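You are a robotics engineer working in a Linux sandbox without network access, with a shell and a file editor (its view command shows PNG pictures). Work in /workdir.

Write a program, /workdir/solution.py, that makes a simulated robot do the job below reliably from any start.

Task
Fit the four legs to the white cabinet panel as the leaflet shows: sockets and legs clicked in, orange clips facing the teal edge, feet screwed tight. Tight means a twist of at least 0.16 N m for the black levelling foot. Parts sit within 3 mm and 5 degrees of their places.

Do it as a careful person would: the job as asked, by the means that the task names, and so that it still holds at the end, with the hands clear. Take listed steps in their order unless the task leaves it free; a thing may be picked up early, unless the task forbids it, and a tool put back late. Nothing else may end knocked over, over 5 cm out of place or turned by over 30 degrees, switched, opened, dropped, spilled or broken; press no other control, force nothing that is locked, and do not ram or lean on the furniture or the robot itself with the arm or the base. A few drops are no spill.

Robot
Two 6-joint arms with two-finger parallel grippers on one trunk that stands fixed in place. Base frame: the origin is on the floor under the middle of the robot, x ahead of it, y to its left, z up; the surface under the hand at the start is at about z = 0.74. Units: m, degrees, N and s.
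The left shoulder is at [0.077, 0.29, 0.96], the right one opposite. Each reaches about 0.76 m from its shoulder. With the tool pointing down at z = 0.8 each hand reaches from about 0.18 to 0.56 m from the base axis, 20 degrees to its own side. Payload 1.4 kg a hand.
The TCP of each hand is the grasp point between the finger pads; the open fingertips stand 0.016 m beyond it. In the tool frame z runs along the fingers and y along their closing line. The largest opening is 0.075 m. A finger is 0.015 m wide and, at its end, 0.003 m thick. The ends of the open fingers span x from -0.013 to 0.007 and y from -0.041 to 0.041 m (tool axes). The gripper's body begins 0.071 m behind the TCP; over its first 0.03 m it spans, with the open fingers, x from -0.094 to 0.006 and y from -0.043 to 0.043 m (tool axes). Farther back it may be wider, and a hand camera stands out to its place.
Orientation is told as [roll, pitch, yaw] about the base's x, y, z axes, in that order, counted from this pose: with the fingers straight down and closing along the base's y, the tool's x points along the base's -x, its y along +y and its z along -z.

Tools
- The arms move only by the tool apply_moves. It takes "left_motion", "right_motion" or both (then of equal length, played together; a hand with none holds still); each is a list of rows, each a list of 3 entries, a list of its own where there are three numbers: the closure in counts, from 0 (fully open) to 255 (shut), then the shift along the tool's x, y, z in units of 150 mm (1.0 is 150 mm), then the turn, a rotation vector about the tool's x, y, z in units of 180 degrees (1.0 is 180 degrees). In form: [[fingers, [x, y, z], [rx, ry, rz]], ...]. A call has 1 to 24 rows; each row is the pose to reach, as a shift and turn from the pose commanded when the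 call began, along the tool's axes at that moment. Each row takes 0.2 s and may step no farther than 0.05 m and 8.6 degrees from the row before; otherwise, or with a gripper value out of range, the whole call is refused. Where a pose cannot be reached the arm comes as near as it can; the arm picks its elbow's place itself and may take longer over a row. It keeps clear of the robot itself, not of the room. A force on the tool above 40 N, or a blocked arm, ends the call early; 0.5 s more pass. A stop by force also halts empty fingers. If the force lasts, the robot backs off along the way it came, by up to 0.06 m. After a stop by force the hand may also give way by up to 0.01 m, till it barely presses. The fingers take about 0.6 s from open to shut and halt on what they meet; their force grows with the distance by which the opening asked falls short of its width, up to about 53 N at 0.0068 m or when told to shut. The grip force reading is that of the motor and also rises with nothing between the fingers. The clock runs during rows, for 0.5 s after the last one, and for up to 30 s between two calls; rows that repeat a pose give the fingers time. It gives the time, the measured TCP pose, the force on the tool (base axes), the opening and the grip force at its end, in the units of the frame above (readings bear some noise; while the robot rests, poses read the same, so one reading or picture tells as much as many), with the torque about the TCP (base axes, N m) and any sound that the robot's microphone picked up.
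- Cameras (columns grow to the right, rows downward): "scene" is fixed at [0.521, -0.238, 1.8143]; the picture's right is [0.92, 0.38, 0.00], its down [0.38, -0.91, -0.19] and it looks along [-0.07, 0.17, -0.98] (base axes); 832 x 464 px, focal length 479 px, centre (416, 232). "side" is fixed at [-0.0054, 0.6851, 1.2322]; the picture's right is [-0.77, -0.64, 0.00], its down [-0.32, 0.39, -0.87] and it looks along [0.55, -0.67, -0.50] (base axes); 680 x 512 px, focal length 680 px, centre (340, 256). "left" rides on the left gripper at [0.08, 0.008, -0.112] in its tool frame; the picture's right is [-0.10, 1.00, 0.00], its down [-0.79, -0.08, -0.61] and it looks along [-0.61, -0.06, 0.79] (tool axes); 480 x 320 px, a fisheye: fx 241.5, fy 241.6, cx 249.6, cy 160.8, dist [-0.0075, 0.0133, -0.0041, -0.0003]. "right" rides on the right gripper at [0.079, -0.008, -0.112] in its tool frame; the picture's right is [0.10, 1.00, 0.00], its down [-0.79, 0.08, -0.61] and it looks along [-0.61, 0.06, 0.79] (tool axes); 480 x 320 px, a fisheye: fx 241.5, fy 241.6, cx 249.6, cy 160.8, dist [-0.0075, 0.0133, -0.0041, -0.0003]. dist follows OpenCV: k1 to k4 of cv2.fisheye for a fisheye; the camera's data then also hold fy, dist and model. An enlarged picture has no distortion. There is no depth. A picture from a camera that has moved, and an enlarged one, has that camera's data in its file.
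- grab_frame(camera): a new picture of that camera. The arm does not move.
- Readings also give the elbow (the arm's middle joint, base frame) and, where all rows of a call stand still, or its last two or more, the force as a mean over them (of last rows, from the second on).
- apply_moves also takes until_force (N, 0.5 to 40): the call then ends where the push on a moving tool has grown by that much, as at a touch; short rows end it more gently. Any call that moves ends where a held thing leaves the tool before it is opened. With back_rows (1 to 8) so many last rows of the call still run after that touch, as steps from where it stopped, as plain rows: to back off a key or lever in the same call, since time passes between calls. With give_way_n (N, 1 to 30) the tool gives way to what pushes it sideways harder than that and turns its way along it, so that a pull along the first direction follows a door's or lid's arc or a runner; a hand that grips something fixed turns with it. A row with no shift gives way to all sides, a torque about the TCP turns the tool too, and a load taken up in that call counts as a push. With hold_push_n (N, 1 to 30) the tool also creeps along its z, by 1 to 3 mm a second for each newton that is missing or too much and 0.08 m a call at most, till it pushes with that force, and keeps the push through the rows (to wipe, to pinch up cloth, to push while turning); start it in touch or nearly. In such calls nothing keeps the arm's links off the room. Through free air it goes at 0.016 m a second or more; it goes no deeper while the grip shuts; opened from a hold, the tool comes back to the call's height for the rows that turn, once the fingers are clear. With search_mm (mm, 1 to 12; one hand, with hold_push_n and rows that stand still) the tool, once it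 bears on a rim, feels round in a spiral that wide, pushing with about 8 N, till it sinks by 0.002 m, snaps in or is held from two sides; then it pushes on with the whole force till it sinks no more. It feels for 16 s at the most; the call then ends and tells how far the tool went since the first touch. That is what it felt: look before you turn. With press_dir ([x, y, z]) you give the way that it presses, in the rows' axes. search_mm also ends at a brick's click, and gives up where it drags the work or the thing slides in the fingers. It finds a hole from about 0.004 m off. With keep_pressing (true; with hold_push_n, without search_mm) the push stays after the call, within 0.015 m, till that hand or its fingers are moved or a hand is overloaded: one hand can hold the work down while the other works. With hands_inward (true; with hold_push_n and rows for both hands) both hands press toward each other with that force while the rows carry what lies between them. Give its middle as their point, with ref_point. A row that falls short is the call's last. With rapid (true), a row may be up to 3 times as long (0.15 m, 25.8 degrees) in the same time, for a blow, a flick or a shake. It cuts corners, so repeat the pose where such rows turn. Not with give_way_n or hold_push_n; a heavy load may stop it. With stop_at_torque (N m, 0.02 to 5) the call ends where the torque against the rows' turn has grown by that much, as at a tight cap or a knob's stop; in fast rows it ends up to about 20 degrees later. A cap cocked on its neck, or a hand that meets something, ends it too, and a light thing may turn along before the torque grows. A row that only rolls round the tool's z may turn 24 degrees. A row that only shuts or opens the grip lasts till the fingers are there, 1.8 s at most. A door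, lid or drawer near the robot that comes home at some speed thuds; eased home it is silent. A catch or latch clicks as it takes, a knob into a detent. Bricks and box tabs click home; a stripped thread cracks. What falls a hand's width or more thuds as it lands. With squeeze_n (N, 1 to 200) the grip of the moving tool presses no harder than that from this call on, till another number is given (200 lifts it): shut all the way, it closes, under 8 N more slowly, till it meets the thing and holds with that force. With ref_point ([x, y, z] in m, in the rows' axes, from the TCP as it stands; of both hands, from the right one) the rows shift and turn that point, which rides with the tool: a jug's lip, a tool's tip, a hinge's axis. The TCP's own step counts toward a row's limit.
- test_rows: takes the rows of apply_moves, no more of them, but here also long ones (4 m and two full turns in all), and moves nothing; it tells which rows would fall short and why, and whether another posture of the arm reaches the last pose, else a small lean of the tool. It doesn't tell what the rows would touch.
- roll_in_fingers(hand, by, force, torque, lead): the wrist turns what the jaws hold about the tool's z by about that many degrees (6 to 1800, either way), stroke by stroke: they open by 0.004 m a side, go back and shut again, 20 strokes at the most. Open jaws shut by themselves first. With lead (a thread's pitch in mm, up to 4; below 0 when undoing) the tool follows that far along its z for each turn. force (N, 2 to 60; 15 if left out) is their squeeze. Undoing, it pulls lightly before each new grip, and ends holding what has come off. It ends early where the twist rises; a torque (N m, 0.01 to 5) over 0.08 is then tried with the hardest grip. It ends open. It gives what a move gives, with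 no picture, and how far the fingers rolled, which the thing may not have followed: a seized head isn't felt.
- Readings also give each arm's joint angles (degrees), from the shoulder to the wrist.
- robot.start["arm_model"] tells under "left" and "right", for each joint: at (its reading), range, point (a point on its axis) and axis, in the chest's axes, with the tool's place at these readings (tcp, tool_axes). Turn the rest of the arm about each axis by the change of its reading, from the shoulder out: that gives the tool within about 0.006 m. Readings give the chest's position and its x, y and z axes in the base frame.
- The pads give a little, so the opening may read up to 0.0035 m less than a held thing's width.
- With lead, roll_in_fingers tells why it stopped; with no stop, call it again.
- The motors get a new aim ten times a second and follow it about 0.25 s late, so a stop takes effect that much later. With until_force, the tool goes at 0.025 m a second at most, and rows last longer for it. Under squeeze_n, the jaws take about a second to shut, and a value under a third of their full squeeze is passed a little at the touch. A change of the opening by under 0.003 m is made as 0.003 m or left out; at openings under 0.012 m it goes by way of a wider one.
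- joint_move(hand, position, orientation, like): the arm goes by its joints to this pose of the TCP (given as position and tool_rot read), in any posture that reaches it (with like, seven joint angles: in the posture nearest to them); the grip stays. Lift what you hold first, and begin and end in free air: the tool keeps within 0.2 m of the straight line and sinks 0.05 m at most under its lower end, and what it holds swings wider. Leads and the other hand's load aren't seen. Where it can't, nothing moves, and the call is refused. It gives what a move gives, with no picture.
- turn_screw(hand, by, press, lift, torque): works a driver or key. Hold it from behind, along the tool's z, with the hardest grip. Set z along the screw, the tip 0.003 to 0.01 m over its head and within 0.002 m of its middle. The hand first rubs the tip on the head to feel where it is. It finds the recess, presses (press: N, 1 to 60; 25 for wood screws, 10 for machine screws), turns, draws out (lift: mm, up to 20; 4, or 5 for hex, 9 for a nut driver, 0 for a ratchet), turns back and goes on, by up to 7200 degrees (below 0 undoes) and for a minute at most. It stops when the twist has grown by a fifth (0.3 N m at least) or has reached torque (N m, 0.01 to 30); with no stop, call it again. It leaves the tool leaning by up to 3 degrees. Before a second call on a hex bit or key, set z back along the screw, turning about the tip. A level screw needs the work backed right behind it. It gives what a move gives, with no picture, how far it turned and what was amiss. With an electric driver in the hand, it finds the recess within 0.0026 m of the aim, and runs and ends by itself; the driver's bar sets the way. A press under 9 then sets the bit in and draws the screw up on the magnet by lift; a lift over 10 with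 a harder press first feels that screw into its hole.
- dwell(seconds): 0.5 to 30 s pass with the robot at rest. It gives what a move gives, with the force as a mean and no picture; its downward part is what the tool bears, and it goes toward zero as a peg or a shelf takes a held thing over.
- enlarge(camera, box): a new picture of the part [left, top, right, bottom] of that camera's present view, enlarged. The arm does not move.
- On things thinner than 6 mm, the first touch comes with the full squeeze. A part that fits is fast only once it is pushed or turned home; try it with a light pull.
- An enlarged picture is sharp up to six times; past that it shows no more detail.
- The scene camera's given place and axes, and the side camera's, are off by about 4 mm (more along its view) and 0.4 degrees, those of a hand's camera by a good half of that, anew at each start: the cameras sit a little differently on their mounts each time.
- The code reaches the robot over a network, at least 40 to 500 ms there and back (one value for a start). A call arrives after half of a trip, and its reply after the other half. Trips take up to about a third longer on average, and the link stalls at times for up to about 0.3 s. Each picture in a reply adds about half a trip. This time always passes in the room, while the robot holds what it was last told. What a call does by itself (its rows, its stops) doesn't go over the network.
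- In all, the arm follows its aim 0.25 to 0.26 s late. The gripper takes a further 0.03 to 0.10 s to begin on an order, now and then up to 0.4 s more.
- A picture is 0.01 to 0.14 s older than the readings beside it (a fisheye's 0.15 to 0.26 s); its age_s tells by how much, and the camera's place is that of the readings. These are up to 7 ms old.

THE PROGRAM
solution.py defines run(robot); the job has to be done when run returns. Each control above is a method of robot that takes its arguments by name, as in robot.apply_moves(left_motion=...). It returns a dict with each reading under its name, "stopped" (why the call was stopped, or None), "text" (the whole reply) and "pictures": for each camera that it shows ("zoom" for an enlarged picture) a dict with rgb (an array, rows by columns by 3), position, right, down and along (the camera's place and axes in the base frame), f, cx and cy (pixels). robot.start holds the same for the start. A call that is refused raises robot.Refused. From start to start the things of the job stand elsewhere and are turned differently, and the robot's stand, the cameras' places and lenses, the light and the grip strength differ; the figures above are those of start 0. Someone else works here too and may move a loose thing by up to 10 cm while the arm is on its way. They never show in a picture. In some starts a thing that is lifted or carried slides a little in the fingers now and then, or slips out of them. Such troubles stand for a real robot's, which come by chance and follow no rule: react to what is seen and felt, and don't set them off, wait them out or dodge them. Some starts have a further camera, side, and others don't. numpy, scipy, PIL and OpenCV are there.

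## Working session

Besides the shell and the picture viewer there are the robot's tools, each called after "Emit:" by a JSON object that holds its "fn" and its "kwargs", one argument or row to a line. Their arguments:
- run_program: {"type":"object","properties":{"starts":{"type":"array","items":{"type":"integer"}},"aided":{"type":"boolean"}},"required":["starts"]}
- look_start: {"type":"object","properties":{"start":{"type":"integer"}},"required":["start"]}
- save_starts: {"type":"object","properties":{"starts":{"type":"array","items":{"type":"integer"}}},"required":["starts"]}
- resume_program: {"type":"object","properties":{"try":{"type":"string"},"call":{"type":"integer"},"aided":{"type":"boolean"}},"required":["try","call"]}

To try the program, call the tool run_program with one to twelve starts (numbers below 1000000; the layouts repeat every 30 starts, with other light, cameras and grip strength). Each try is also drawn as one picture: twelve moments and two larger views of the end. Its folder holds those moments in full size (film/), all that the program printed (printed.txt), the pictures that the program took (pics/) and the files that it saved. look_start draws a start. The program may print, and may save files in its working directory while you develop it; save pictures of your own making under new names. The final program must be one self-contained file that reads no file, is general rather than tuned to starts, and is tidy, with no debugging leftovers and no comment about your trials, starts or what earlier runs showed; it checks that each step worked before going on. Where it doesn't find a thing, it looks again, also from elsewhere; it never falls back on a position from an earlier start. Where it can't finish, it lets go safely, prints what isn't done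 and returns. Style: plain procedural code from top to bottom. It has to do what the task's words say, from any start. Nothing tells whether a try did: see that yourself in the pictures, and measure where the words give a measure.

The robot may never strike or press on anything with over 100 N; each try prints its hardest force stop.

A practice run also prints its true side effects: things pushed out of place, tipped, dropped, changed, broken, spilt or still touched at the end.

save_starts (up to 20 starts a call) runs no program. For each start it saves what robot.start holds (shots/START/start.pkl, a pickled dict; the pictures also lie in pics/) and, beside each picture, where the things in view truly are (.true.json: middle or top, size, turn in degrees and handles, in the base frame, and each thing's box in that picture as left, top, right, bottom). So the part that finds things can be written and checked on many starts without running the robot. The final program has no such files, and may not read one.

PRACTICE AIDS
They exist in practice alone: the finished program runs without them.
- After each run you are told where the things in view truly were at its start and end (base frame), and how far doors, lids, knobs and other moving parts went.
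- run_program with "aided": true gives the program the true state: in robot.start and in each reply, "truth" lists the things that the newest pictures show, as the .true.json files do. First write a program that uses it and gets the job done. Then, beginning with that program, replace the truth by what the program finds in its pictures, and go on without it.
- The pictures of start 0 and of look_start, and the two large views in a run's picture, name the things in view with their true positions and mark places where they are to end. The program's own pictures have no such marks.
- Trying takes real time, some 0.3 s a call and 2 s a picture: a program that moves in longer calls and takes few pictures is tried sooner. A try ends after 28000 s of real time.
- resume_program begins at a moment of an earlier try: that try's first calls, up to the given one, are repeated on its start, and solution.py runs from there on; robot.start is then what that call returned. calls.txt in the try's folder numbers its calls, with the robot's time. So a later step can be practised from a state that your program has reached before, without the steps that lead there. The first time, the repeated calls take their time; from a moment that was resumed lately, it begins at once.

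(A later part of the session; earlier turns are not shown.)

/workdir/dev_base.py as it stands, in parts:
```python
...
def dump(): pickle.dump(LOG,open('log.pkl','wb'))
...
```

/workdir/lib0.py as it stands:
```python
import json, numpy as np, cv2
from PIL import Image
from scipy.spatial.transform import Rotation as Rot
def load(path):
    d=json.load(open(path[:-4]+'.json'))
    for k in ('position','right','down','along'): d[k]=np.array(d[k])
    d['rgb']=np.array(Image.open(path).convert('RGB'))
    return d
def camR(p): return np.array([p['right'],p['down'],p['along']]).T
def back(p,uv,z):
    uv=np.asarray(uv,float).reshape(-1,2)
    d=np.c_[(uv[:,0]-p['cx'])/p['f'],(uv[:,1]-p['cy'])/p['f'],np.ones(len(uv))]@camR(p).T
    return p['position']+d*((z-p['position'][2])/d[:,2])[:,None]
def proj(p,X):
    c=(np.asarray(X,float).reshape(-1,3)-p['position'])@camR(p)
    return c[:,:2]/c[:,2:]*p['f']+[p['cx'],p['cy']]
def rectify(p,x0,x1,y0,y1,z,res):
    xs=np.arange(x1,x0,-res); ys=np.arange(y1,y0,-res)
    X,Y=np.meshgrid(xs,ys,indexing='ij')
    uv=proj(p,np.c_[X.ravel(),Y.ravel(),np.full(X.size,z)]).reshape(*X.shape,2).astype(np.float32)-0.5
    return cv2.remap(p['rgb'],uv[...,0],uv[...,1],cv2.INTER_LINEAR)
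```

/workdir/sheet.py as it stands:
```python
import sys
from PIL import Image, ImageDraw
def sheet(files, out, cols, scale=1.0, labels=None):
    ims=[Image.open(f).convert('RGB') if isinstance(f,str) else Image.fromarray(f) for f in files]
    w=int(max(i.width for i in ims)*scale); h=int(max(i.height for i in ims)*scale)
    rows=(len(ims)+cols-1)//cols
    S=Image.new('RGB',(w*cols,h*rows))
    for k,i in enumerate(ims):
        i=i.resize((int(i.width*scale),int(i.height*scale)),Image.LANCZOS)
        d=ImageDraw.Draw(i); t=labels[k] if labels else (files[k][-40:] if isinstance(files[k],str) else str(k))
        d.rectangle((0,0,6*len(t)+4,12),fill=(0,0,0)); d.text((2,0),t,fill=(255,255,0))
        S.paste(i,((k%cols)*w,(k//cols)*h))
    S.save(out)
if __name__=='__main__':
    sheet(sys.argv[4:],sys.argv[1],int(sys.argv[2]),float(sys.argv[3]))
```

```bash
cd /workdir; cut -c1-170 runs/004_start0/printed.txt | head -24; python3 sheet.py v/a.png 4 0.8 $(ls runs/004_start0/pics/*zoom.png | head -8)
```

```text
3  t 5.1 p [0.4439, 0.0601, 0.8379] lag [0.2 0.  3.5] [ 0.3 -0.1 -0.5] F [-0.1, 0.3, 1.3] T [0.01, 0.03, -0.02] gap 0.075 0.0  
5  t 6.8 p [0.429, 0.0381, 0.8619] lag [-2.3  2.6  1. ] [ 0.5 -0.4  0.4] F [-0.5, 0.5, -0.8] T [0.02, -0.01, 0.03] gap 0.075 0.0  
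7  t 8.5 p [0.478, -0.0238, 0.8487] lag [ 0.5 -1.4 -4.3] [-0.3  0.3 -0.4] F [1.7, 1.1, -0.5] T [-0.03, 0.01, -0.03] gap 0.075 0.0  
9  t 10.8 p [0.4368, -0.1033, 0.8611] lag [ 1.3 -0.1  0.8] [-0.1 -0.1  0.4] F [-6.8, -2.6, -0.7] T [-0.04, -0.08, 0.08] gap 0.075 0.0  
11  t 14.1 p [0.4766, -0.0732, 0.8689] lag [-0.5  0.7  0.4] [-0.2  0.1 -0.4] F [-1.9, 0.1, -0.8] T [-0.02, -0.01, -0.01] gap 0.075 0.0  
13  t 15.8 p [0.4746, -0.0192, 0.8516] lag [1.1 2.6 3.9] [ 0.7 -0.2 -0.1] F [2.8, 2.0, -0.2] T [0.01, 0.06, 0.04] gap 0.075 0.2  
15  t 18.4 p [0.4437, -0.1056, 0.8798] lag [-0.5  1.2 -2.5] [-0.1  0.6  0.4] F [2.5, 0.9, 0.0] T [0.01, 0.09, 0.06] gap 0.075 0.1  
17  t 21.3 p [0.4999, -0.1199, 0.8752] lag [-0.5  2.2  2.3] [ 0.5 -0.3  0.3] F [0.8, 0.6, 0.6] T [0.0, 0.01, 0.01] gap 0.075 0.0  
19  t 24.6 p [0.4643, 0.0415, 0.8815] lag [2.5 1.  2.2] [ 0.3 -0.4 -0.3] F [-3.8, -3.5, -1.3] T [0.03, -0.1, -0.07] gap 0.075 0.0  
21  t 26.5 p [0.4436, -0.0247, 0.8985] lag [0.3 3.1 3.2] [ 0.7 -0.3  0.3] F [-3.1, -1.7, -0.8] T [0.04, 0.01, 0.01] gap 0.075 0.1  
23  t 29.2 p [0.4673, 0.0274, 0.8349] lag [-0.4 -0.  -4.3] [-0.3  0.6  0.3] F [1.8, 1.4, 0.1] T [-0.05, 0.06, 0.05] gap 0.075 0.0  
25  t 31.1 p [0.3865, 0.0393, 0.9037] lag [ 3.1 -1.7 -2.4] [-0.2  0.2 -0.6] F [-4.9, -5.0, -2.2] T [0.05, -0.12, -0.13] gap 0.075 0.0  
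27  t 33.5 p [0.4116, -0.129, 0.8815] lag [ 1.2 -0.4 -3.1] [-0.2  0.1 -0.3] F [3.1, 2.8, -0.7] T [-0.04, 0.0, -0.07] gap 0.075 0.0  
29  t 35.2 p [0.4122, -0.0881, 0.8847] lag [ 0.7 -1.1  0.8] [ 0.  -0.3 -0.1] F [-7.1, -2.7, -0.7] T [0.04, -0.12, -0.02] gap 0.075 0.1  
31  t 37.4 p [0.3937, -0.0332, 0.9111] lag [0.6 0.4 1.6] [ 0.3 -0.2  0.2] F [-2.2, -2.2, -1.4] T [0.04, 0.0, 0.05] gap 0.075 0.0  
33  t 39.7 p [0.3757, 0.0037, 0.9083] lag [ 0.3 -1.  -3.6] [-0.7  0.4 -0.3] F [1.2, 1.1, 0.2] T [-0.02, -0.02, -0.02] gap 0.075 0.1  
35  t 41.8 p [0.4671, -0.0775, 0.8982] lag [2.7 3.4 1.3] [ 0.7 -0.5  0.4] F [-3.3, -1.2, -0.4] T [0.05, -0.02, 0.06] gap 0.075 0.1  
37  t 44.1 p [0.3785, 0.0349, 0.8396] lag [-2.3 -0.2  3.1] [-0.1  0.2  0.2] F [-0.5, -1.2, 0.5] T [-0.07, 0.08, 0.06] gap 0.075 0.0  
39  t 46.4 p [0.4715, -0.0929, 0.8588] lag [ 2.7  1.4 -0.8] [ 0.1 -0.9  0.5] F [7.4, 3.3, 1.2] T [-0.01, 0.0, 0.04] gap 0.075 0.0  
41  t 48.9 p [0.4334, -0.1124, 0.8803] lag [ 2.4 -3.6 -3. ] [-0.6  0.6 -0.5] F [-2.6, 0.2, 0.0] T [-0.06, -0.08, -0.1] gap 0.075 0.1  
43  t 50.7 p [0.4638, -0.0472, 0.9072] lag [ 0.3 -3.4  0.5] [-0.3 -0.  -0.3] F [-2.5, -2.7, 1.3] T [-0.06, 0.03, -0.02] gap 0.075 0.2  
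45  t 53.4 p [0.4203, -0.0218, 0.8392] lag [ 0.4 -0.5 -0.4] [0.4 0.  0.2] F [2.6, 2.2, 0.5] T [-0.12, 0.1, 0.03] gap 0.075 0.0  
47  t 55.1 p [0.4317, -0.0787, 0.8414] lag [-0.3  1.3  1.4] [-0.1 -0.8 -0.3] F [-2.7, -1.6, 0.4] T [0.02, -0.08, -0.04] gap 0.075 0.0  
49 (0, 0, 2) t 56.4 p [0.4319, -0.0793, 0.8424] lag [-0.1  0.7  0.4] [-0.1 -0.7 -0.3] F [-2.3, -0.2, 0.1] T [-0.03, -0.04, -0.05] gap 0.075 0.1  
```

View /workdir/v/a.png

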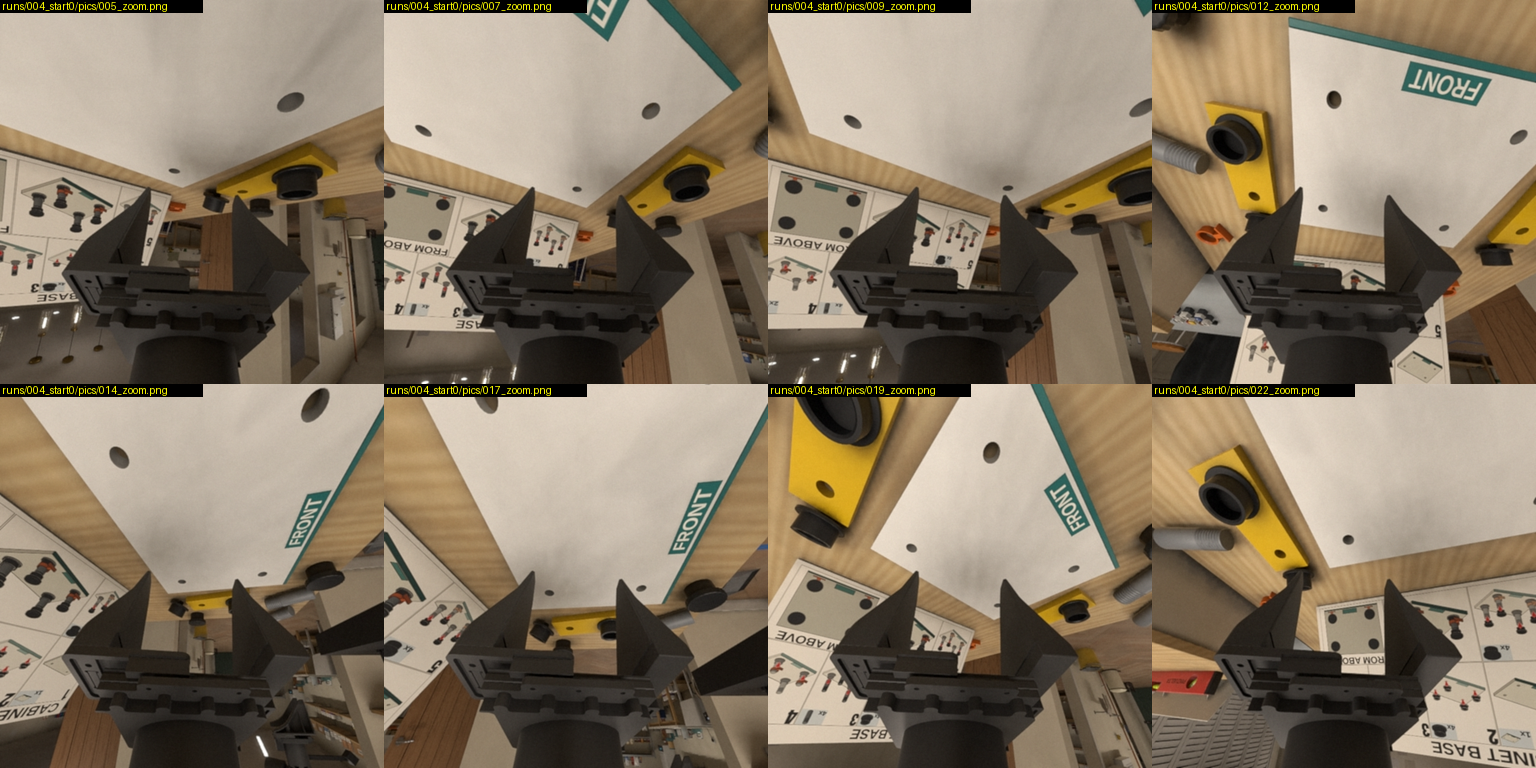

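```bash
cd /workdir; cat > pnp0.py <<'E'
import glob,pickle,sys
from lib0 import *
from scipy.optimize import least_squares
def panel_model(c,yaw):
    # white centre c; local x = toward the back
    P=[];T=[];K=[]
    def seg(a,b,n,k):
        a=np.array(a);b=np.array(b)
        for t in np.linspace(0.02,0.98,n): P.append(a+(b-a)*t);T.append((b-a)/np.linalg.norm(b-a));K.append(k)
    q=[(-.12,-.15,0),(.12,-.15,0),(.12,.15,0),(-.12,.15,0)]
    for i in range(4): seg(q[i],q[(i+1)%4],60,i)
    for hx in (-.075,.075):
        for hy in (-.105,.105):
            for a in np.arange(24)*np.pi/12: P.append((hx+.0077*np.cos(a),hy+.0077*np.sin(a),0));T.append((np.sin(a),-np.cos(a),0));K.append(9)
    R=Rot.from_euler('z',yaw+90,degrees=True).as_matrix()
    return np.array(P)@R.T+c,np.array(T)@R.T,np.array(K)
def moved(p,x):
    q=dict(p); R=Rot.from_rotvec(x[3:]).as_matrix()@camR(p)
    q['position']=p['position']+x[:3]; q['right'],q['down'],q['along']=R.T; return q
def samp(F,uv):
    s=uv.shape[:-1]; u=uv.reshape(1,-1,2).astype(np.float32)-0.5
    return cv2.remap(F,u[...,0],u[...,1],cv2.INTER_LINEAR,borderMode=cv2.BORDER_REPLICATE).reshape(s)
def fit(p,P,T,K,x0=None,dbg=None):
    rgb=p['rgb'].astype(np.float32); F=cv2.GaussianBlur(np.log(rgb[...,2]*0.7+rgb[...,0]*0.3+10),(0,0),0.6); dark=(rgb.max(2)<70)
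    dark=cv2.dilate(cv2.morphologyEx(dark.astype(np.uint8),cv2.MORPH_OPEN,np.ones((7,7))),np.ones((7,7))).astype(np.float32)
    top=np.percentile(F[:240],85)
    x=np.zeros(6) if x0 is None else x0.copy()
    for reach in (25,25,15,10,6,4,3,3):
        q=moved(p,x); z=(P-q['position'])@q['along']; uv=proj(q,P); t=proj(q,P+T*1e-4)-uv; t/=np.linalg.norm(t,axis=1)[:,None]
        n=np.c_[t[:,1],-t[:,0]]
        ok=(z>0.02)&(uv>3).all(1)&(uv<477).all(1)
        if reach>10: ok&=K<9
        s=np.arange(-reach,reach+.01,0.5); pr=samp(F,uv[:,None]+s[None,:,None]*n[:,None])
        g=pr[:,4:]-pr[:,:-4]; g=g*(pr[:,4:]>top-0.35); i=np.clip(g.argmax(1),1,g.shape[1]-2); a=np.arange(len(P))
        d=s[i+2]+0.25*(g[a,i-1]-g[a,i+1])/np.minimum(g[a,i-1]-2*g[a,i]+g[a,i+1],-1e-4); d=np.clip(d,-reach,reach)
        m=uv+d[:,None]*n
        ok&=(g[a,i]>0.10)&(samp(dark,m)<0.1)
        f=lambda x: np.r_[((proj(moved(p,x),P[ok])-m[ok])*n[ok]).sum(1),x[:3]/0.02*reach/6,x[3:]/0.06*reach/6]
        r=least_squares(f,x,loss='cauchy',f_scale=reach/8,x_scale=[.01]*3+[.03]*3); x=r.x
    res=r.fun[:-6]; cov=np.linalg.inv(r.jac.T@r.jac)*0.3**2*5
    if dbg is not None:
        im=p['rgb'].copy()
        for u in proj(p,P[z>0.02]): cv2.circle(im,(int(u[0]),int(u[1])),1,(0,0,255),-1)
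        for u in proj(moved(p,x),P[ok]): cv2.circle(im,(int(u[0]),int(u[1])),1,(255,0,0),-1)
        dbg.append(im)
    return x,cov,(np.abs(res)<0.7).sum(),len(res),np.median(np.abs(res))
if __name__=='__main__':
  for run in sys.argv[1:]:
    L=pickle.load(open(run+'/log.pkl','rb')); files=sorted(glob.glob(run+'/pics/*zoom.png'))
    P,T,K=panel_model(np.array([0.455,-0.03,0.758]),-90); out=[];dbg=[];k=0
    for e in L:
        if e[1]!='enlarge': last=e; continue
        p=load(files[k]); k+=1; h=e[2]['camera']
        x,cov,ni,n,med=fit(p,P,T,K,dbg=dbg)
        out.append((h,last[3],last[4][h],p['position'],camR(p),x,cov,ni,n))
        if k<60 and k%2: print(k,h,(x[:3]*1000).round(1),np.degrees(x[3:]).round(2),(np.sqrt(np.diag(cov))*([1000]*3+[57.3]*3)).round(1),ni,n,round(med,2))
    pickle.dump(out,open(run+'/pnp.pkl','wb'))
    from sheet import sheet
    sheet(dbg[:4]+dbg[44:48],'v/a.png',4,0.8)
E
python3 pnp0.py runs/004_start11 runs/004_start0
```

```text
Traceback (most recent call last):
  File "/workdir/pnp0.py", line 54, in <module>
    x,cov,ni,n,med=fit(p,P,T,K,dbg=dbg)
                   ~~~^^^^^^^^^^^^^^^^^
  File "/workdir/pnp0.py", line 33, in fit
    s=np.arange(-reach,reach+.01,0.5); pr=samp(F,uv[:,None]+s[None,:,None]*n[:,None])
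                                          ~~~~^^^^^^^^^^^^^^^^^^^^^^^^^^^^^^^^^^^^^^^
  File "/workdir/pnp0.py", line 22, in samp
    return cv2.remap(F,u[...,0],u[...,1],cv2.INTER_LINEAR,borderMode=cv2.BORDER_REPLICATE).reshape(s)
           ~~~~~~~~~^^^^^^^^^^^^^^^^^^^^^^^^^^^^^^^^^^^^^^^^^^^^^^^^^^^^^^^^^^^^^^^^^^^^^^
cv2.error: OpenCV(4.12.0) /io/opencv/modules/imgproc/src/imgwarp.cpp:1713: error: (-215:Assertion failed) dst.cols < SHRT_MAX && dst.rows < SHRT_MAX && src.cols < SHRT_MAX && src.rows < SHRT_MAX in function 'remap'
```

View /workdir/v/a.png

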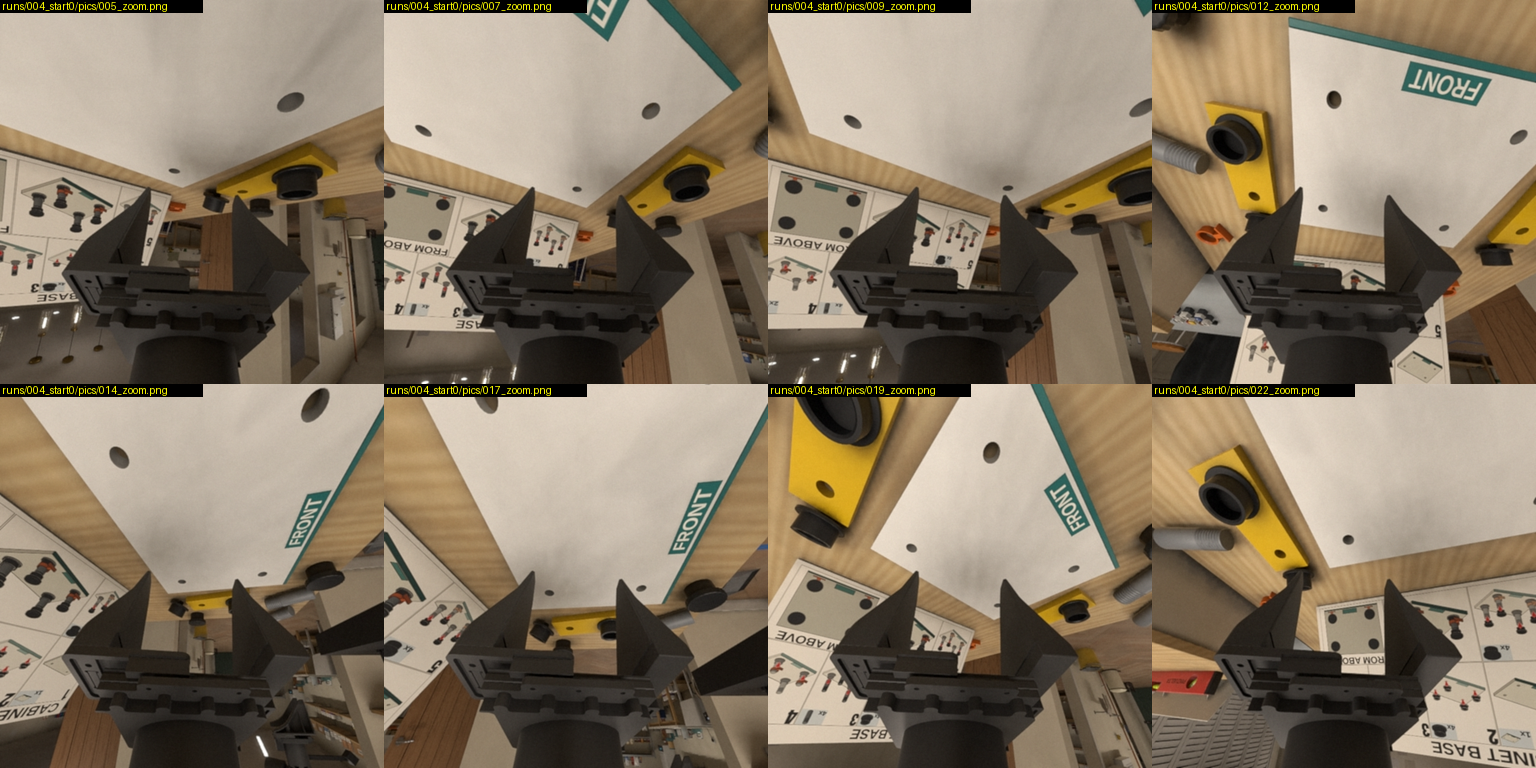

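```bash
cd /workdir; sed -i 's/u=uv.reshape(1,-1,2)/u=uv.reshape(len(uv),-1,2)/' pnp0.py; python3 pnp0.py runs/004_start11 runs/004_start0
```

```text
1 right [ 6.8 -6.2 -2.5] [-3.6  -1.14  1.45] [0.6 0.9 0.6 0.1 0.2 0.2] 123 132 0.14
3 right [ 3.1 -3.8 -2.2] [-3.34 -0.49  2.2 ] [0.6 0.7 0.3 0.1 0.1 0.1] 173 178 0.14
5 right [5.7 1.6 0.4] [-2.47 -1.32  2.38] [0.5 0.2 0.2 0.1 0.1 0. ] 239 247 0.07
7 right [ 4.6 -1.3 -0.4] [-2.61 -0.41  2.82] [0.4 0.3 0.4 0.1 0.1 0. ] 292 292 0.07
9 right [ 5.9 -1.9 -1.8] [-3.01 -1.25  2.21] [0.9 0.7 0.3 0.1 0.2 0.1] 171 173 0.11
11 right [ 4.4 -5.6 -3.1] [-3.63 -0.69  1.81] [0.6 1.  0.5 0.1 0.2 0.2] 122 130 0.13
13 right [ 6.  -0.   0.4] [-2.35 -0.77  2.23] [0.7 0.3 0.5 0.1 0.1 0. ] 280 280 0.07
15 right [ 6.1 -2.2 -1.7] [-2.3 -0.6  3. ] [0.5 0.6 0.5 0.1 0.1 0. ] 294 294 0.09
17 right [ 5.8  2.5 -0.1] [-2.26 -0.4   3.06] [0.7 0.3 0.3 0.1 0.1 0. ] 298 299 0.1
19 right [ 2.2 -2.5 -2.2] [-1.98  0.2   3.15] [0.4 0.4 0.3 0.1 0.1 0. ] 232 232 0.06
21 right [ 5.9 -0.1  0.1] [-2.72 -1.03  2.36] [0.8 0.6 0.3 0.1 0.1 0.1] 236 236 0.09
23 right [ 3.8 -3.1 -1.2] [-2.66 -0.24  2.77] [0.3 0.3 0.3 0.1 0.1 0. ] 249 249 0.07
25 right [ 4.1 -3.2 -1.3] [-2.6  -0.21  2.73] [0.3 0.3 0.3 0.1 0.1 0. ] 248 248 0.06
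27 right [ 4.1 -3.3 -1.1] [-2.62 -0.21  2.75] [0.3 0.4 0.4 0.1 0.1 0. ] 254 254 0.06
29 right [ 4.1 -3.6 -0.8] [-2.61 -0.2   2.71] [0.3 0.4 0.3 0.1 0.1 0. ] 247 247 0.06
31 right [ 3.8 -2.9 -1.2] [-2.62 -0.2   2.8 ] [0.3 0.3 0.3 0.1 0.1 0. ] 249 250 0.07
33 right [ 3.6 -3.  -1.2] [-2.62 -0.22  2.79] [0.3 0.3 0.3 0.1 0.1 0. ] 243 243 0.08
35 right [ 4.2 -3.4 -1.2] [-2.61 -0.18  2.76] [0.3 0.3 0.3 0.1 0.1 0. ] 245 245 0.06
37 right [ 4.4 -3.9 -1.5] [-2.59 -0.15  2.7 ] [0.2 0.3 0.3 0.1 0.1 0. ] 249 249 0.07
39 right [ 4.5 -4.3 -1.4] [-2.6  -0.16  2.63] [0.2 0.3 0.3 0.1 0.1 0. ] 245 245 0.07
41 right [ 4.5 -4.  -1.3] [-2.61 -0.19  2.64] [0.2 0.3 0.3 0.1 0.1 0. ] 249 249 0.08
43 right [ 3.9 -3.1 -1.3] [-2.59 -0.19  2.84] [0.2 0.3 0.3 0.1 0.1 0. ] 246 246 0.07
45 left [ 0.6 -4.7 -1.8] [-0.01 -1.5  -1.19] [0.5 1.  0.6 0.1 0.1 0.2] 138 138 0.05
47 left [-0.2 -4.5 -5. ] [-0.82 -1.73 -1.55] [0.6 0.4 0.5 0.1 0.1 0.1] 246 246 0.07
49 left [-0.7 -4.  -3.5] [-0.58 -1.32 -1.7 ] [0.3 0.8 0.4 0.1 0.1 0.1] 250 250 0.07
51 left [-0.6 -4.5 -7. ] [-1.05 -1.43 -1.37] [0.3 0.6 0.5 0.1 0.1 0.1] 183 184 0.06
53 left [-0.4 -5.9  2.6] [ 0.12 -2.56 -1.1 ] [1.8 1.1 0.9 0.3 0.2 0.4] 121 121 0.1
55 left [-0.2 -5.1 -4.5] [-0.63 -1.54 -1.18] [0.4 0.4 0.6 0.1 0.1 0. ] 238 238 0.07
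57 left [-1.5 -1.5  0.3] [-0.37 -1.66 -1.52] [21.4 23.1 14.1  2.3  1.9  2.4] 111 111 0.03
59 left [-0.1 -6.5  0.4] [-0.16 -2.38 -1.22] [1.3 0.8 0.5 0.2 0.1 0.3] 154 154 0.07
1 right [ 0.5 -6.3 -2.6] [-3.03  1.37 -1.78] [0.6 1.  0.7 0.1 0.2 0.2] 118 125 0.16
3 right [-0.5 -2.6 -0.4] [-2.94  1.62 -1.38] [0.5 0.7 0.3 0.1 0.1 0.1] 162 166 0.17
5 right [-2.  -2.   2.7] [-3.16  2.18 -1.17] [0.5 0.2 0.2 0.1 0.1 0. ] 249 253 0.13
7 right [ 0.1 -0.   3.3] [-2.97  1.79 -1.08] [0.5 0.3 0.5 0.1 0.1 0. ] 277 277 0.07
9 right [-0.2 -4.2  1. ] [-3.53  1.28 -1.57] [0.9 0.7 0.4 0.1 0.2 0.1] 161 168 0.13
11 right [ 0.6 -5.3 -2.2] [-3.06  1.46 -1.57] [0.5 0.8 0.4 0.1 0.1 0.2] 124 131 0.15
13 right [-0.2 -0.7  4.1] [-3.14  1.65 -1.14] [0.7 0.3 0.6 0.1 0.2 0. ] 276 276 0.06
15 right [ 2.2 -2.4  3.5] [-3.59  0.99 -1.21] [0.5 0.6 0.5 0.1 0.1 0. ] 290 290 0.13
17 right [0.2 0.5 4.7] [-3.27  1.25 -0.91] [0.8 0.4 0.3 0.1 0.2 0. ] 285 285 0.13
19 right [3.2 0.7 2.3] [-3.22  1.48 -0.8 ] [0.5 0.5 0.3 0.1 0.1 0.1] 199 201 0.08
21 right [-0.5 -2.8  3.2] [-3.38  1.64 -1.5 ] [0.7 0.4 0.3 0.1 0.1 0.1] 248 248 0.11
23 right [ 1.  -1.1  2.9] [-3.22  1.39 -1.09] [0.3 0.4 0.4 0.1 0.1 0. ] 236 236 0.1
25 right [ 1.1 -1.3  2.8] [-3.21  1.4  -1.08] [0.3 0.4 0.4 0.1 0.1 0. ] 236 236 0.08
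27 right [ 1.3 -1.2  2.9] [-3.2   1.42 -1.09] [0.3 0.4 0.4 0.1 0.1 0. ] 241 241 0.08
29 right [ 1.3 -1.3  2.9] [-3.18  1.42 -1.1 ] [0.3 0.4 0.4 0.1 0.1 0. ] 236 236 0.08
31 right [ 1.3 -1.   2.9] [-3.2   1.4  -1.07] [0.3 0.4 0.4 0.1 0.1 0. ] 231 231 0.09
33 right [ 1.1 -0.8  2.9] [-3.21  1.45 -1.08] [0.3 0.4 0.4 0.1 0.1 0. ] 232 232 0.1
35 right [ 1.6 -1.3  2.7] [-3.22  1.45 -1.13] [0.3 0.4 0.4 0.1 0.1 0. ] 227 227 0.11
37 right [ 1.8 -2.3  2.8] [-3.24  1.47 -1.24] [0.3 0.4 0.4 0.1 0.1 0. ] 225 225 0.09
39 right [ 2.  -2.6  2.7] [-3.26  1.45 -1.29] [0.3 0.4 0.4 0.1 0.1 0. ] 231 231 0.1
41 right [ 1.8 -2.2  2.7] [-3.24  1.44 -1.24] [0.3 0.4 0.4 0.1 0.1 0. ] 236 236 0.09
43 right [ 1.2 -1.   2.6] [-3.23  1.43 -1.05] [0.3 0.4 0.4 0.1 0.1 0. ] 233 233 0.1
45 left [-14.9 -13.1   0.3] [-5.4  -0.59  3.81] [0.4 1.1 0.7 0.1 0.2 0.2] 139 139 0.05
47 left [-15.5 -11.9  -4.5] [-3.3  -2.87  4.99] [0.5 0.5 0.5 0.1 0.1 0. ] 255 256 0.09
49 left [-12.2 -16.4  -2.3] [-5.06 -2.63  4.41] [0.3 0.7 0.3 0.1 0.1 0.1] 267 271 0.07
51 left [-17.3 -11.6  -7.9] [-3.32 -2.8   5.41] [0.2 0.5 0.4 0.1 0.1 0.1] 212 214 0.06
53 left [-16.6 -10.4   4.8] [-4.38 -0.79  3.22] [1.3 0.9 0.4 0.2 0.2 0.3] 120 120 0.1
55 left [-13.4 -13.3  -3.5] [-3.57 -3.11  4.86] [0.4 0.4 0.6 0.1 0.1 0. ] 260 261 0.08
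57 left [-16.2 -13.8  -0.9] [-4.33 -1.62  4.27] [2.7 2.6 1.1 0.3 0.3 0.4] 135 135 0.05
59 left [-15.8  -9.4   3.5] [-4.08 -0.74  3.59] [1.1 0.7 0.4 0.1 0.1 0.2] 156 156 0.08
```

```bash
cd /workdir; cat > errmodel.py <<'E'
import pickle,sys,numpy as np
from scipy.spatial.transform import Rotation as Rot
from scipy.optimize import least_squares
np.set_printoptions(linewidth=200,suppress=True,precision=2)
DOWN=np.diag([-1.,1,-1]); SIDE={'left':-1,'right':1}
def chain(q,s):
    a=s*q[0]; u=np.array([np.cos(a),np.sin(a),0]); Z=np.array([0,0,1.]); t=np.cross(Z,u)
    d=lambda t: np.sin(t)*u+np.cos(t)*Z
    phi=q[1]+q[2]+q[3]; Ra=Rot.from_euler('ZY',[a,phi-np.pi]).as_matrix()@DOWN
    R=Ra@Rot.from_euler('XZ',[s*(q[4]-np.pi/2),s*q[5]]).as_matrix()
    j1=np.array([0.06,-s*0.3,0.96]); j2=j1+0.02*u; j3=j2+0.264*d(q[1]); j4=j3+0.2523*d(q[1]+q[2]-np.radians(13.76)); W=j4+0.074*d(phi)
    return W+R@[0.044,0,0.1663],R,np.array([j1,j2,j3,j4,W,W]),np.array([s*Z,t,t,t,s*Ra[:,0],s*R[:,2]])
def grav(q,s):
    p,R,P,A=chain(q,s)
    com=[(P[1]+P[2])/2,(P[2]+P[3])/2,(P[3]+P[4])/2,P[4]+R@[0,0,0.02],P[4]+R@[0.012,0,0.08]]; m=[1.47,0.98,0.47,0.4,0.7]
    return np.array([sum(m[k-1]*np.cross(com[k-1]-P[j],[0,0,-9.81])@A[j] for k in range(max(j,1),6)) for j in range(6)])
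if __name__=='__main__':
 for run in sys.argv[1:]:
  D=pickle.load(open(run+'/pnp.pkl','rb'))
  for h in SIDE:
    s=SIDE[h]; d=[e for e in D if e[0]==h]
    Q=np.radians([np.delete(e[1][h+'_joint angles'],2) for e in d]); G=np.array([grav(q,s) for q in Q])
    dq=np.sign(np.r_[np.zeros((1,6)),np.diff(Q,axis=0)])
    sel=[i for i in range(1,23) if d[i][7]>0.85*d[i][8]]
    camp=np.array([0.0796,-s*0.0078,-0.1119]); camR=Rot.from_euler('ZYX',[90-s*5.6,0,-37.74],degrees=True).as_matrix()
    def res(x,mask,raw=False):
        x=x*mask; out=[]
        for i in sel:
            e=d[i]; p0,R0,_,_=chain(Q[i],s)
            q=Q[i]+np.radians(x[:6]+x[6:12]*G[i]+x[12:18]*dq[i]+x[30:36]*np.tanh(G[i]/0.05))
            p,R,_,_=chain(q,s)
            Rb=Rot.from_rotvec(np.radians(x[27:30])).as_matrix(); b=np.array([0.06,-s*0.3,0.92])
            p=b+Rb@(p-b)+x[24:27]*1e-3; R=Rb@R
            dp=p+R@(camp+x[18:21]*1e-3)-(p0+R0@camp); dw=Rot.from_matrix(R@Rot.from_rotvec(np.radians(x[21:24])).as_matrix()@R0.T).as_rotvec()
            r=np.r_[dp,dw]-e[5]
            if raw: out.append(r*np.r_[[1000]*3,[57.3]*3]); continue
            C=e[6]+np.diag([0.0003**2]*3+[0.001**2]*3)
            out.append(np.linalg.solve(np.linalg.cholesky(C),r))
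        if raw: return np.array(out)
        return np.r_[np.concatenate(out),x[:6]/4,x[6:12]/1,x[12:18]/1,x[18:21]/2.5,x[21:24]/0.3,x[24:27]/3,x[27:30]/0.5,x[30:36]/1]
    for name,idx in (('off+cam',list(range(6))+list(range(18,24))),('+sag',list(range(12))+list(range(18,24))),('+back',list(range(24))),('+base',list(range(30))),('+gsign',list(range(36)))):
        mask=np.zeros(36); mask[idx]=1
        r=least_squares(res,np.zeros(36),args=(mask,),loss='soft_l1',max_nfev=12); x=r.x*mask
        print(run[-8:],h,name,'cost',round(r.cost),'med',np.median(np.abs(res(x,mask,True)),0))
        if name in('+back','+gsign'): print('    off',x[:6],'sag',x[6:12],'back',x[12:18],'\n    cam',x[18:24],'base',x[24:30],'gs',x[30:])
E
python3 errmodel.py runs/004_start0 runs/004_start11
```

```text
4_start0 left off+cam cost 352 med [1.58 1.   1.63 0.34 0.42 0.13]
4_start0 left +sag cost 796 med [8.16 2.78 3.31 0.36 1.56 0.93]
4_start0 left +back cost 769 med [7.68 4.05 4.65 0.16 1.78 0.72]
    off [ 0.56 -0.06 -0.04 -1.22 -0.51  3.15] sag [ 0.   -0.13  0.27 -0.65  0.02 -0.  ] back [ 0.07  0.03 -0.17 -0.34 -0.13  0.2 ] 
    cam [ 0.24 -0.4   0.04  0.16 -1.29 -2.22] base [ 0.  0.  0.  0. -0.  0.] gs [ 0.  0.  0.  0. -0.  0.]
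4_start0 left +base cost 1200 med [12.12  3.97  8.39  0.28  1.87  1.52]
4_start0 left +gsign cost 1143 med [11.84  5.99  3.69  0.31  2.09  1.37]
    off [ 0.11 -0.04 -0.01 -0.64 -0.32  2.33] sag [ 0.   -0.07  0.13 -0.24  0.   -0.  ] back [-0.02  0.12 -0.27 -0.29 -0.    0.08] 
    cam [ 0.13 -0.25  0.01  0.12 -0.77 -1.75] base [-0.22 -0.1  -0.11 -0.63  0.5  -0.11] gs [ 0.   -0.04 -0.01 -0.64  0.02 -0.  ]
4_start0 right off+cam cost 228 med [0.44 1.61 0.68 0.12 0.16 0.15]
4_start0 right +sag cost 219 med [0.65 1.38 0.65 0.24 0.19 0.15]
4_start0 right +back cost 157 med [0.5  0.79 0.81 0.14 0.13 0.12]
    off [-0.04  1.64 -0.59  2.52  2.44  0.28] sag [-0.   -0.02 -0.22  1.29 -0.52 -0.  ] back [-0.19 -0.11 -0.1  -0.02  0.02 -0.02] 
    cam [-1.74 -0.05  0.1  -0.32  0.17  0.41] base [ 0. -0.  0.  0.  0. -0.] gs [ 0.  0. -0.  0.  0. -0.]
4_start0 right +base cost 129 med [0.56 0.77 0.65 0.12 0.18 0.05]
4_start0 right +gsign cost 184 med [0.83 0.89 0.63 0.11 0.2  0.11]
    off [-0.13  0.21 -0.1   1.28  1.06  0.32] sag [-0.    0.05 -0.24  0.57 -0.01 -0.  ] back [-0.19 -0.11 -0.07 -0.1  -0.05 -0.11] 
    cam [-0.45  0.01 -0.11  0.2   0.92  0.32] base [ 0.31  0.2   0.23 -0.98 -0.43 -0.12] gs [ 0.    0.21 -0.1   0.99 -0.3  -0.  ]
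_start11 left off+cam cost 127 med [0.64 0.84 0.82 0.18 0.11 0.1 ]
_start11 left +sag cost 102 med [0.6  0.65 0.54 0.1  0.12 0.09]
_start11 left +back cost 111 med [0.71 0.9  1.15 0.19 0.08 0.13]
    off [ 0.46 -0.59  0.11 -1.99 -0.14 -0.28] sag [-0.    0.03  0.12 -0.31  0.04  0.  ] back [-0.09 -0.   -0.01 -0.01 -0.02  0.05] 
    cam [ 0.11 -0.46  0.15 -0.24  0.    1.  ] base [ 0.  0. -0. -0.  0.  0.] gs [-0. -0.  0.  0.  0. -0.]
_start11 left +base cost 118 med [1.26 0.89 1.15 0.18 0.2  0.11]
_start11 left +gsign cost 31 med [0.29 0.36 0.21 0.06 0.05 0.07]
    off [-0.21  0.22 -0.21 -1.81 -0.71 -1.44] sag [ 0.    0.02  0.04  0.25  0.16 -0.  ] back [-0.1  -0.02 -0.01  0.   -0.03 -0.07] 
    cam [-2.83 -1.51  3.5   0.02  0.    0.04] base [-8.02 -0.81  0.03  0.29 -0.78  0.  ] gs [-0.    0.01 -0.01 -0.07  0.1  -0.05]
_start11 right off+cam cost 177 med [0.61 1.08 0.49 0.11 0.06 0.17]
_start11 right +sag cost 440 med [1.74 0.96 1.08 0.19 0.32 0.65]
_start11 right +back cost 417 med [1.62 1.45 0.84 0.67 0.21 0.52]
    off [ 0.02  0.04 -0.01  0.04  0.86 -1.53] sag [-0.    0.05 -0.05  0.03  0.01 -0.  ] back [-0.15 -0.05  0.01  0.01 -0.    0.05] 
    cam [-0.03 -0.18 -0.01  0.59  0.23 -1.12] base [-0. -0. -0. -0. -0.  0.] gs [-0.  0.  0. -0.  0.  0.]
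_start11 right +base cost 177 med [1.49 0.93 0.64 0.11 0.3  0.09]
_start11 right +gsign cost 194 med [1.97 1.19 0.61 0.13 0.29 0.15]
    off [ 0.1   0.06 -0.01  0.17  0.72 -1.64] sag [-0.    0.06 -0.09  0.07  0.01 -0.  ] back [-0.15 -0.05  0.02 -0.02  0.03  0.02] 
    cam [-0.07 -0.23 -0.02  0.44  0.34 -1.14] base [ 0.14 -0.09  0.04 -0.69 -0.41  0.1 ] gs [ 0.    0.06 -0.01  0.13  0.01 -0.  ]
```

```bash
cd /workdir; python3 - <<'E'
import re
s=open('errmodel.py').read()
s=s.replace("r=least_squares(res,np.zeros(36),args=(mask,),loss='soft_l1',max_nfev=12); x=r.x*mask\n","""x=np.zeros(36)
        for it in range(3):
            r0=res(x,mask); J=np.array([(res(x+np.eye(36)[k]*1e-3,mask)-r0)/1e-3 for k in idx]).T; dx=np.zeros(len(idx)); w=np.ones(len(r0))
            for k in range(8):
                dx=-np.linalg.lstsq(J*w[:,None],r0*w,rcond=None)[0]; w[:-36]=((1+((r0+J@dx)/2)**2)**-0.5)[:-36]
            x[idx]+=dx
        cost=np.sum(np.log1p((res(x,mask)/2)**2))*4
""").replace("round(r.cost)","round(cost)").replace("x[24:27]/3,","x[24:27]/10,")
open('errmodel.py','w').write(s)
E
python3 errmodel.py runs/004_start0 runs/004_start11
```

```text
4_start0 left off+cam cost 526 med [1.34 1.28 1.48 0.31 0.27 0.13]
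4_start0 left +sag cost 388 med [1.53 1.21 0.98 0.21 0.19 0.14]
4_start0 left +back cost 376 med [1.02 1.14 1.03 0.22 0.2  0.22]
    off [ 0.17 -5.78  3.36 -5.19 -0.66  5.12] sag [ 0.    0.2   0.23 -0.14  0.88  0.01] back [-0.05  0.03 -0.08 -0.08 -0.05  0.06] 
    cam [ 4.57 -4.89  3.07 -1.04 -0.04  0.13] base [0. 0. 0. 0. 0. 0.] gs [0. 0. 0. 0. 0. 0.]
4_start0 left +base cost 68 med [0.29 0.32 0.21 0.05 0.07 0.06]
4_start0 left +gsign cost 67 med [0.26 0.32 0.19 0.05 0.07 0.05]
    off [-0.42  0.64 -0.94 -4.09 -0.52  4.95] sag [-0.    0.03  0.09  0.17 -0.19  0.01] back [-0.13 -0.01 -0.01 -0.02 -0.07 -0.02] 
    cam [-1.13  0.77  0.2  -0.17  0.2  -0.05] base [-21.6    2.77   0.53   0.14  -1.06   0.01] gs [ 0.    0.04 -0.06 -0.31  0.11  0.21]
4_start0 right off+cam cost 442 med [0.4  1.48 0.65 0.14 0.16 0.15]
4_start0 right +sag cost 358 med [0.55 1.41 0.47 0.13 0.07 0.16]
4_start0 right +back cost 250 med [0.51 0.98 0.44 0.12 0.07 0.13]
    off [-0.09  2.37 -4.47  2.58  2.25  0.55] sag [-0.   -0.08  0.54  0.51 -0.27  0.01] back [-0.17 -0.05 -0.01  0.03 -0.   -0.02] 
    cam [-2.27 -0.81 -1.53 -0.05  0.2   0.03] base [0. 0. 0. 0. 0. 0.] gs [0. 0. 0. 0. 0. 0.]
4_start0 right +base cost 58 med [0.15 0.24 0.27 0.04 0.04 0.03]
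4_start0 right +gsign cost 56 med [0.14 0.24 0.26 0.04 0.04 0.03]
    off [ 0.53  0.65 -0.25  2.3   1.45  1.34] sag [-0.    0.01  0.14  0.32  0.29 -0.  ] back [-0.13 -0.03 -0.03 -0.01 -0.05 -0.03] 
    cam [-0.89 -0.35 -0.48  0.17  0.04  0.02] base [10.57 -1.01 -0.74 -0.27 -1.06  0.01] gs [ 0.    0.04 -0.02  0.02  0.08 -0.07]
_start11 left off+cam cost 265 med [0.68 0.75 0.82 0.18 0.13 0.11]
_start11 left +sag cost 212 med [0.62 0.6  0.57 0.11 0.15 0.1 ]
_start11 left +back cost 182 med [0.47 0.67 0.46 0.12 0.15 0.1 ]
    off [ 0.1  -2.75  1.72 -2.17 -0.48 -1.44] sag [ 0.    0.14 -0.04  0.31  0.9   0.01] back [-0.09 -0.02  0.    0.01 -0.    0.02] 
    cam [-0.69 -4.92  5.08 -0.42  0.05  0.16] base [0. 0. 0. 0. 0. 0.] gs [0. 0. 0. 0. 0. 0.]
_start11 left +base cost 63 med [0.23 0.43 0.23 0.05 0.06 0.07]
_start11 left +gsign cost 62 med [0.27 0.38 0.23 0.05 0.06 0.07]
    off [-0.23  0.27 -0.28 -1.78 -0.69 -1.46] sag [-0.    0.02  0.04  0.24  0.1  -0.  ] back [-0.1  -0.02 -0.01  0.   -0.03 -0.07] 
    cam [-2.82 -1.46  3.31  0.03  0.    0.05] base [-8.33 -0.89  0.15  0.3  -0.73  0.  ] gs [ 0.    0.02 -0.02 -0.09  0.1  -0.07]
_start11 right off+cam cost 356 med [0.58 1.14 0.48 0.11 0.06 0.16]
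_start11 right +sag cost 330 med [0.74 0.92 0.41 0.1  0.04 0.15]
_start11 right +back cost 238 med [0.41 0.65 0.45 0.1  0.04 0.16]
    off [ 0.33  0.87 -2.81  0.52  1.56 -2.94] sag [-0.   -0.02  0.44  0.12  0.36  0.01] back [-0.17 -0.04 -0.01  0.01 -0.02 -0.01] 
    cam [-1.83  0.47  0.48  0.16  0.26 -0.03] base [0. 0. 0. 0. 0. 0.] gs [0. 0. 0. 0. 0. 0.]
_start11 right +base cost 73 med [0.19 0.23 0.19 0.05 0.03 0.03]
_start11 right +gsign cost 72 med [0.2  0.24 0.2  0.04 0.03 0.03]
    off [ 0.32  0.15  0.37  0.32  0.91 -2.73] sag [-0.    0.04  0.05  0.3   0.27  0.01] back [-0.12 -0.02 -0.02 -0.   -0.08 -0.05] 
    cam [-0.61  0.12  0.74  0.02  0.29 -0.02] base [ 4.91  2.41 -2.07 -0.19 -1.17  0.  ] gs [ 0.    0.01  0.02 -0.02  0.06  0.12]
```

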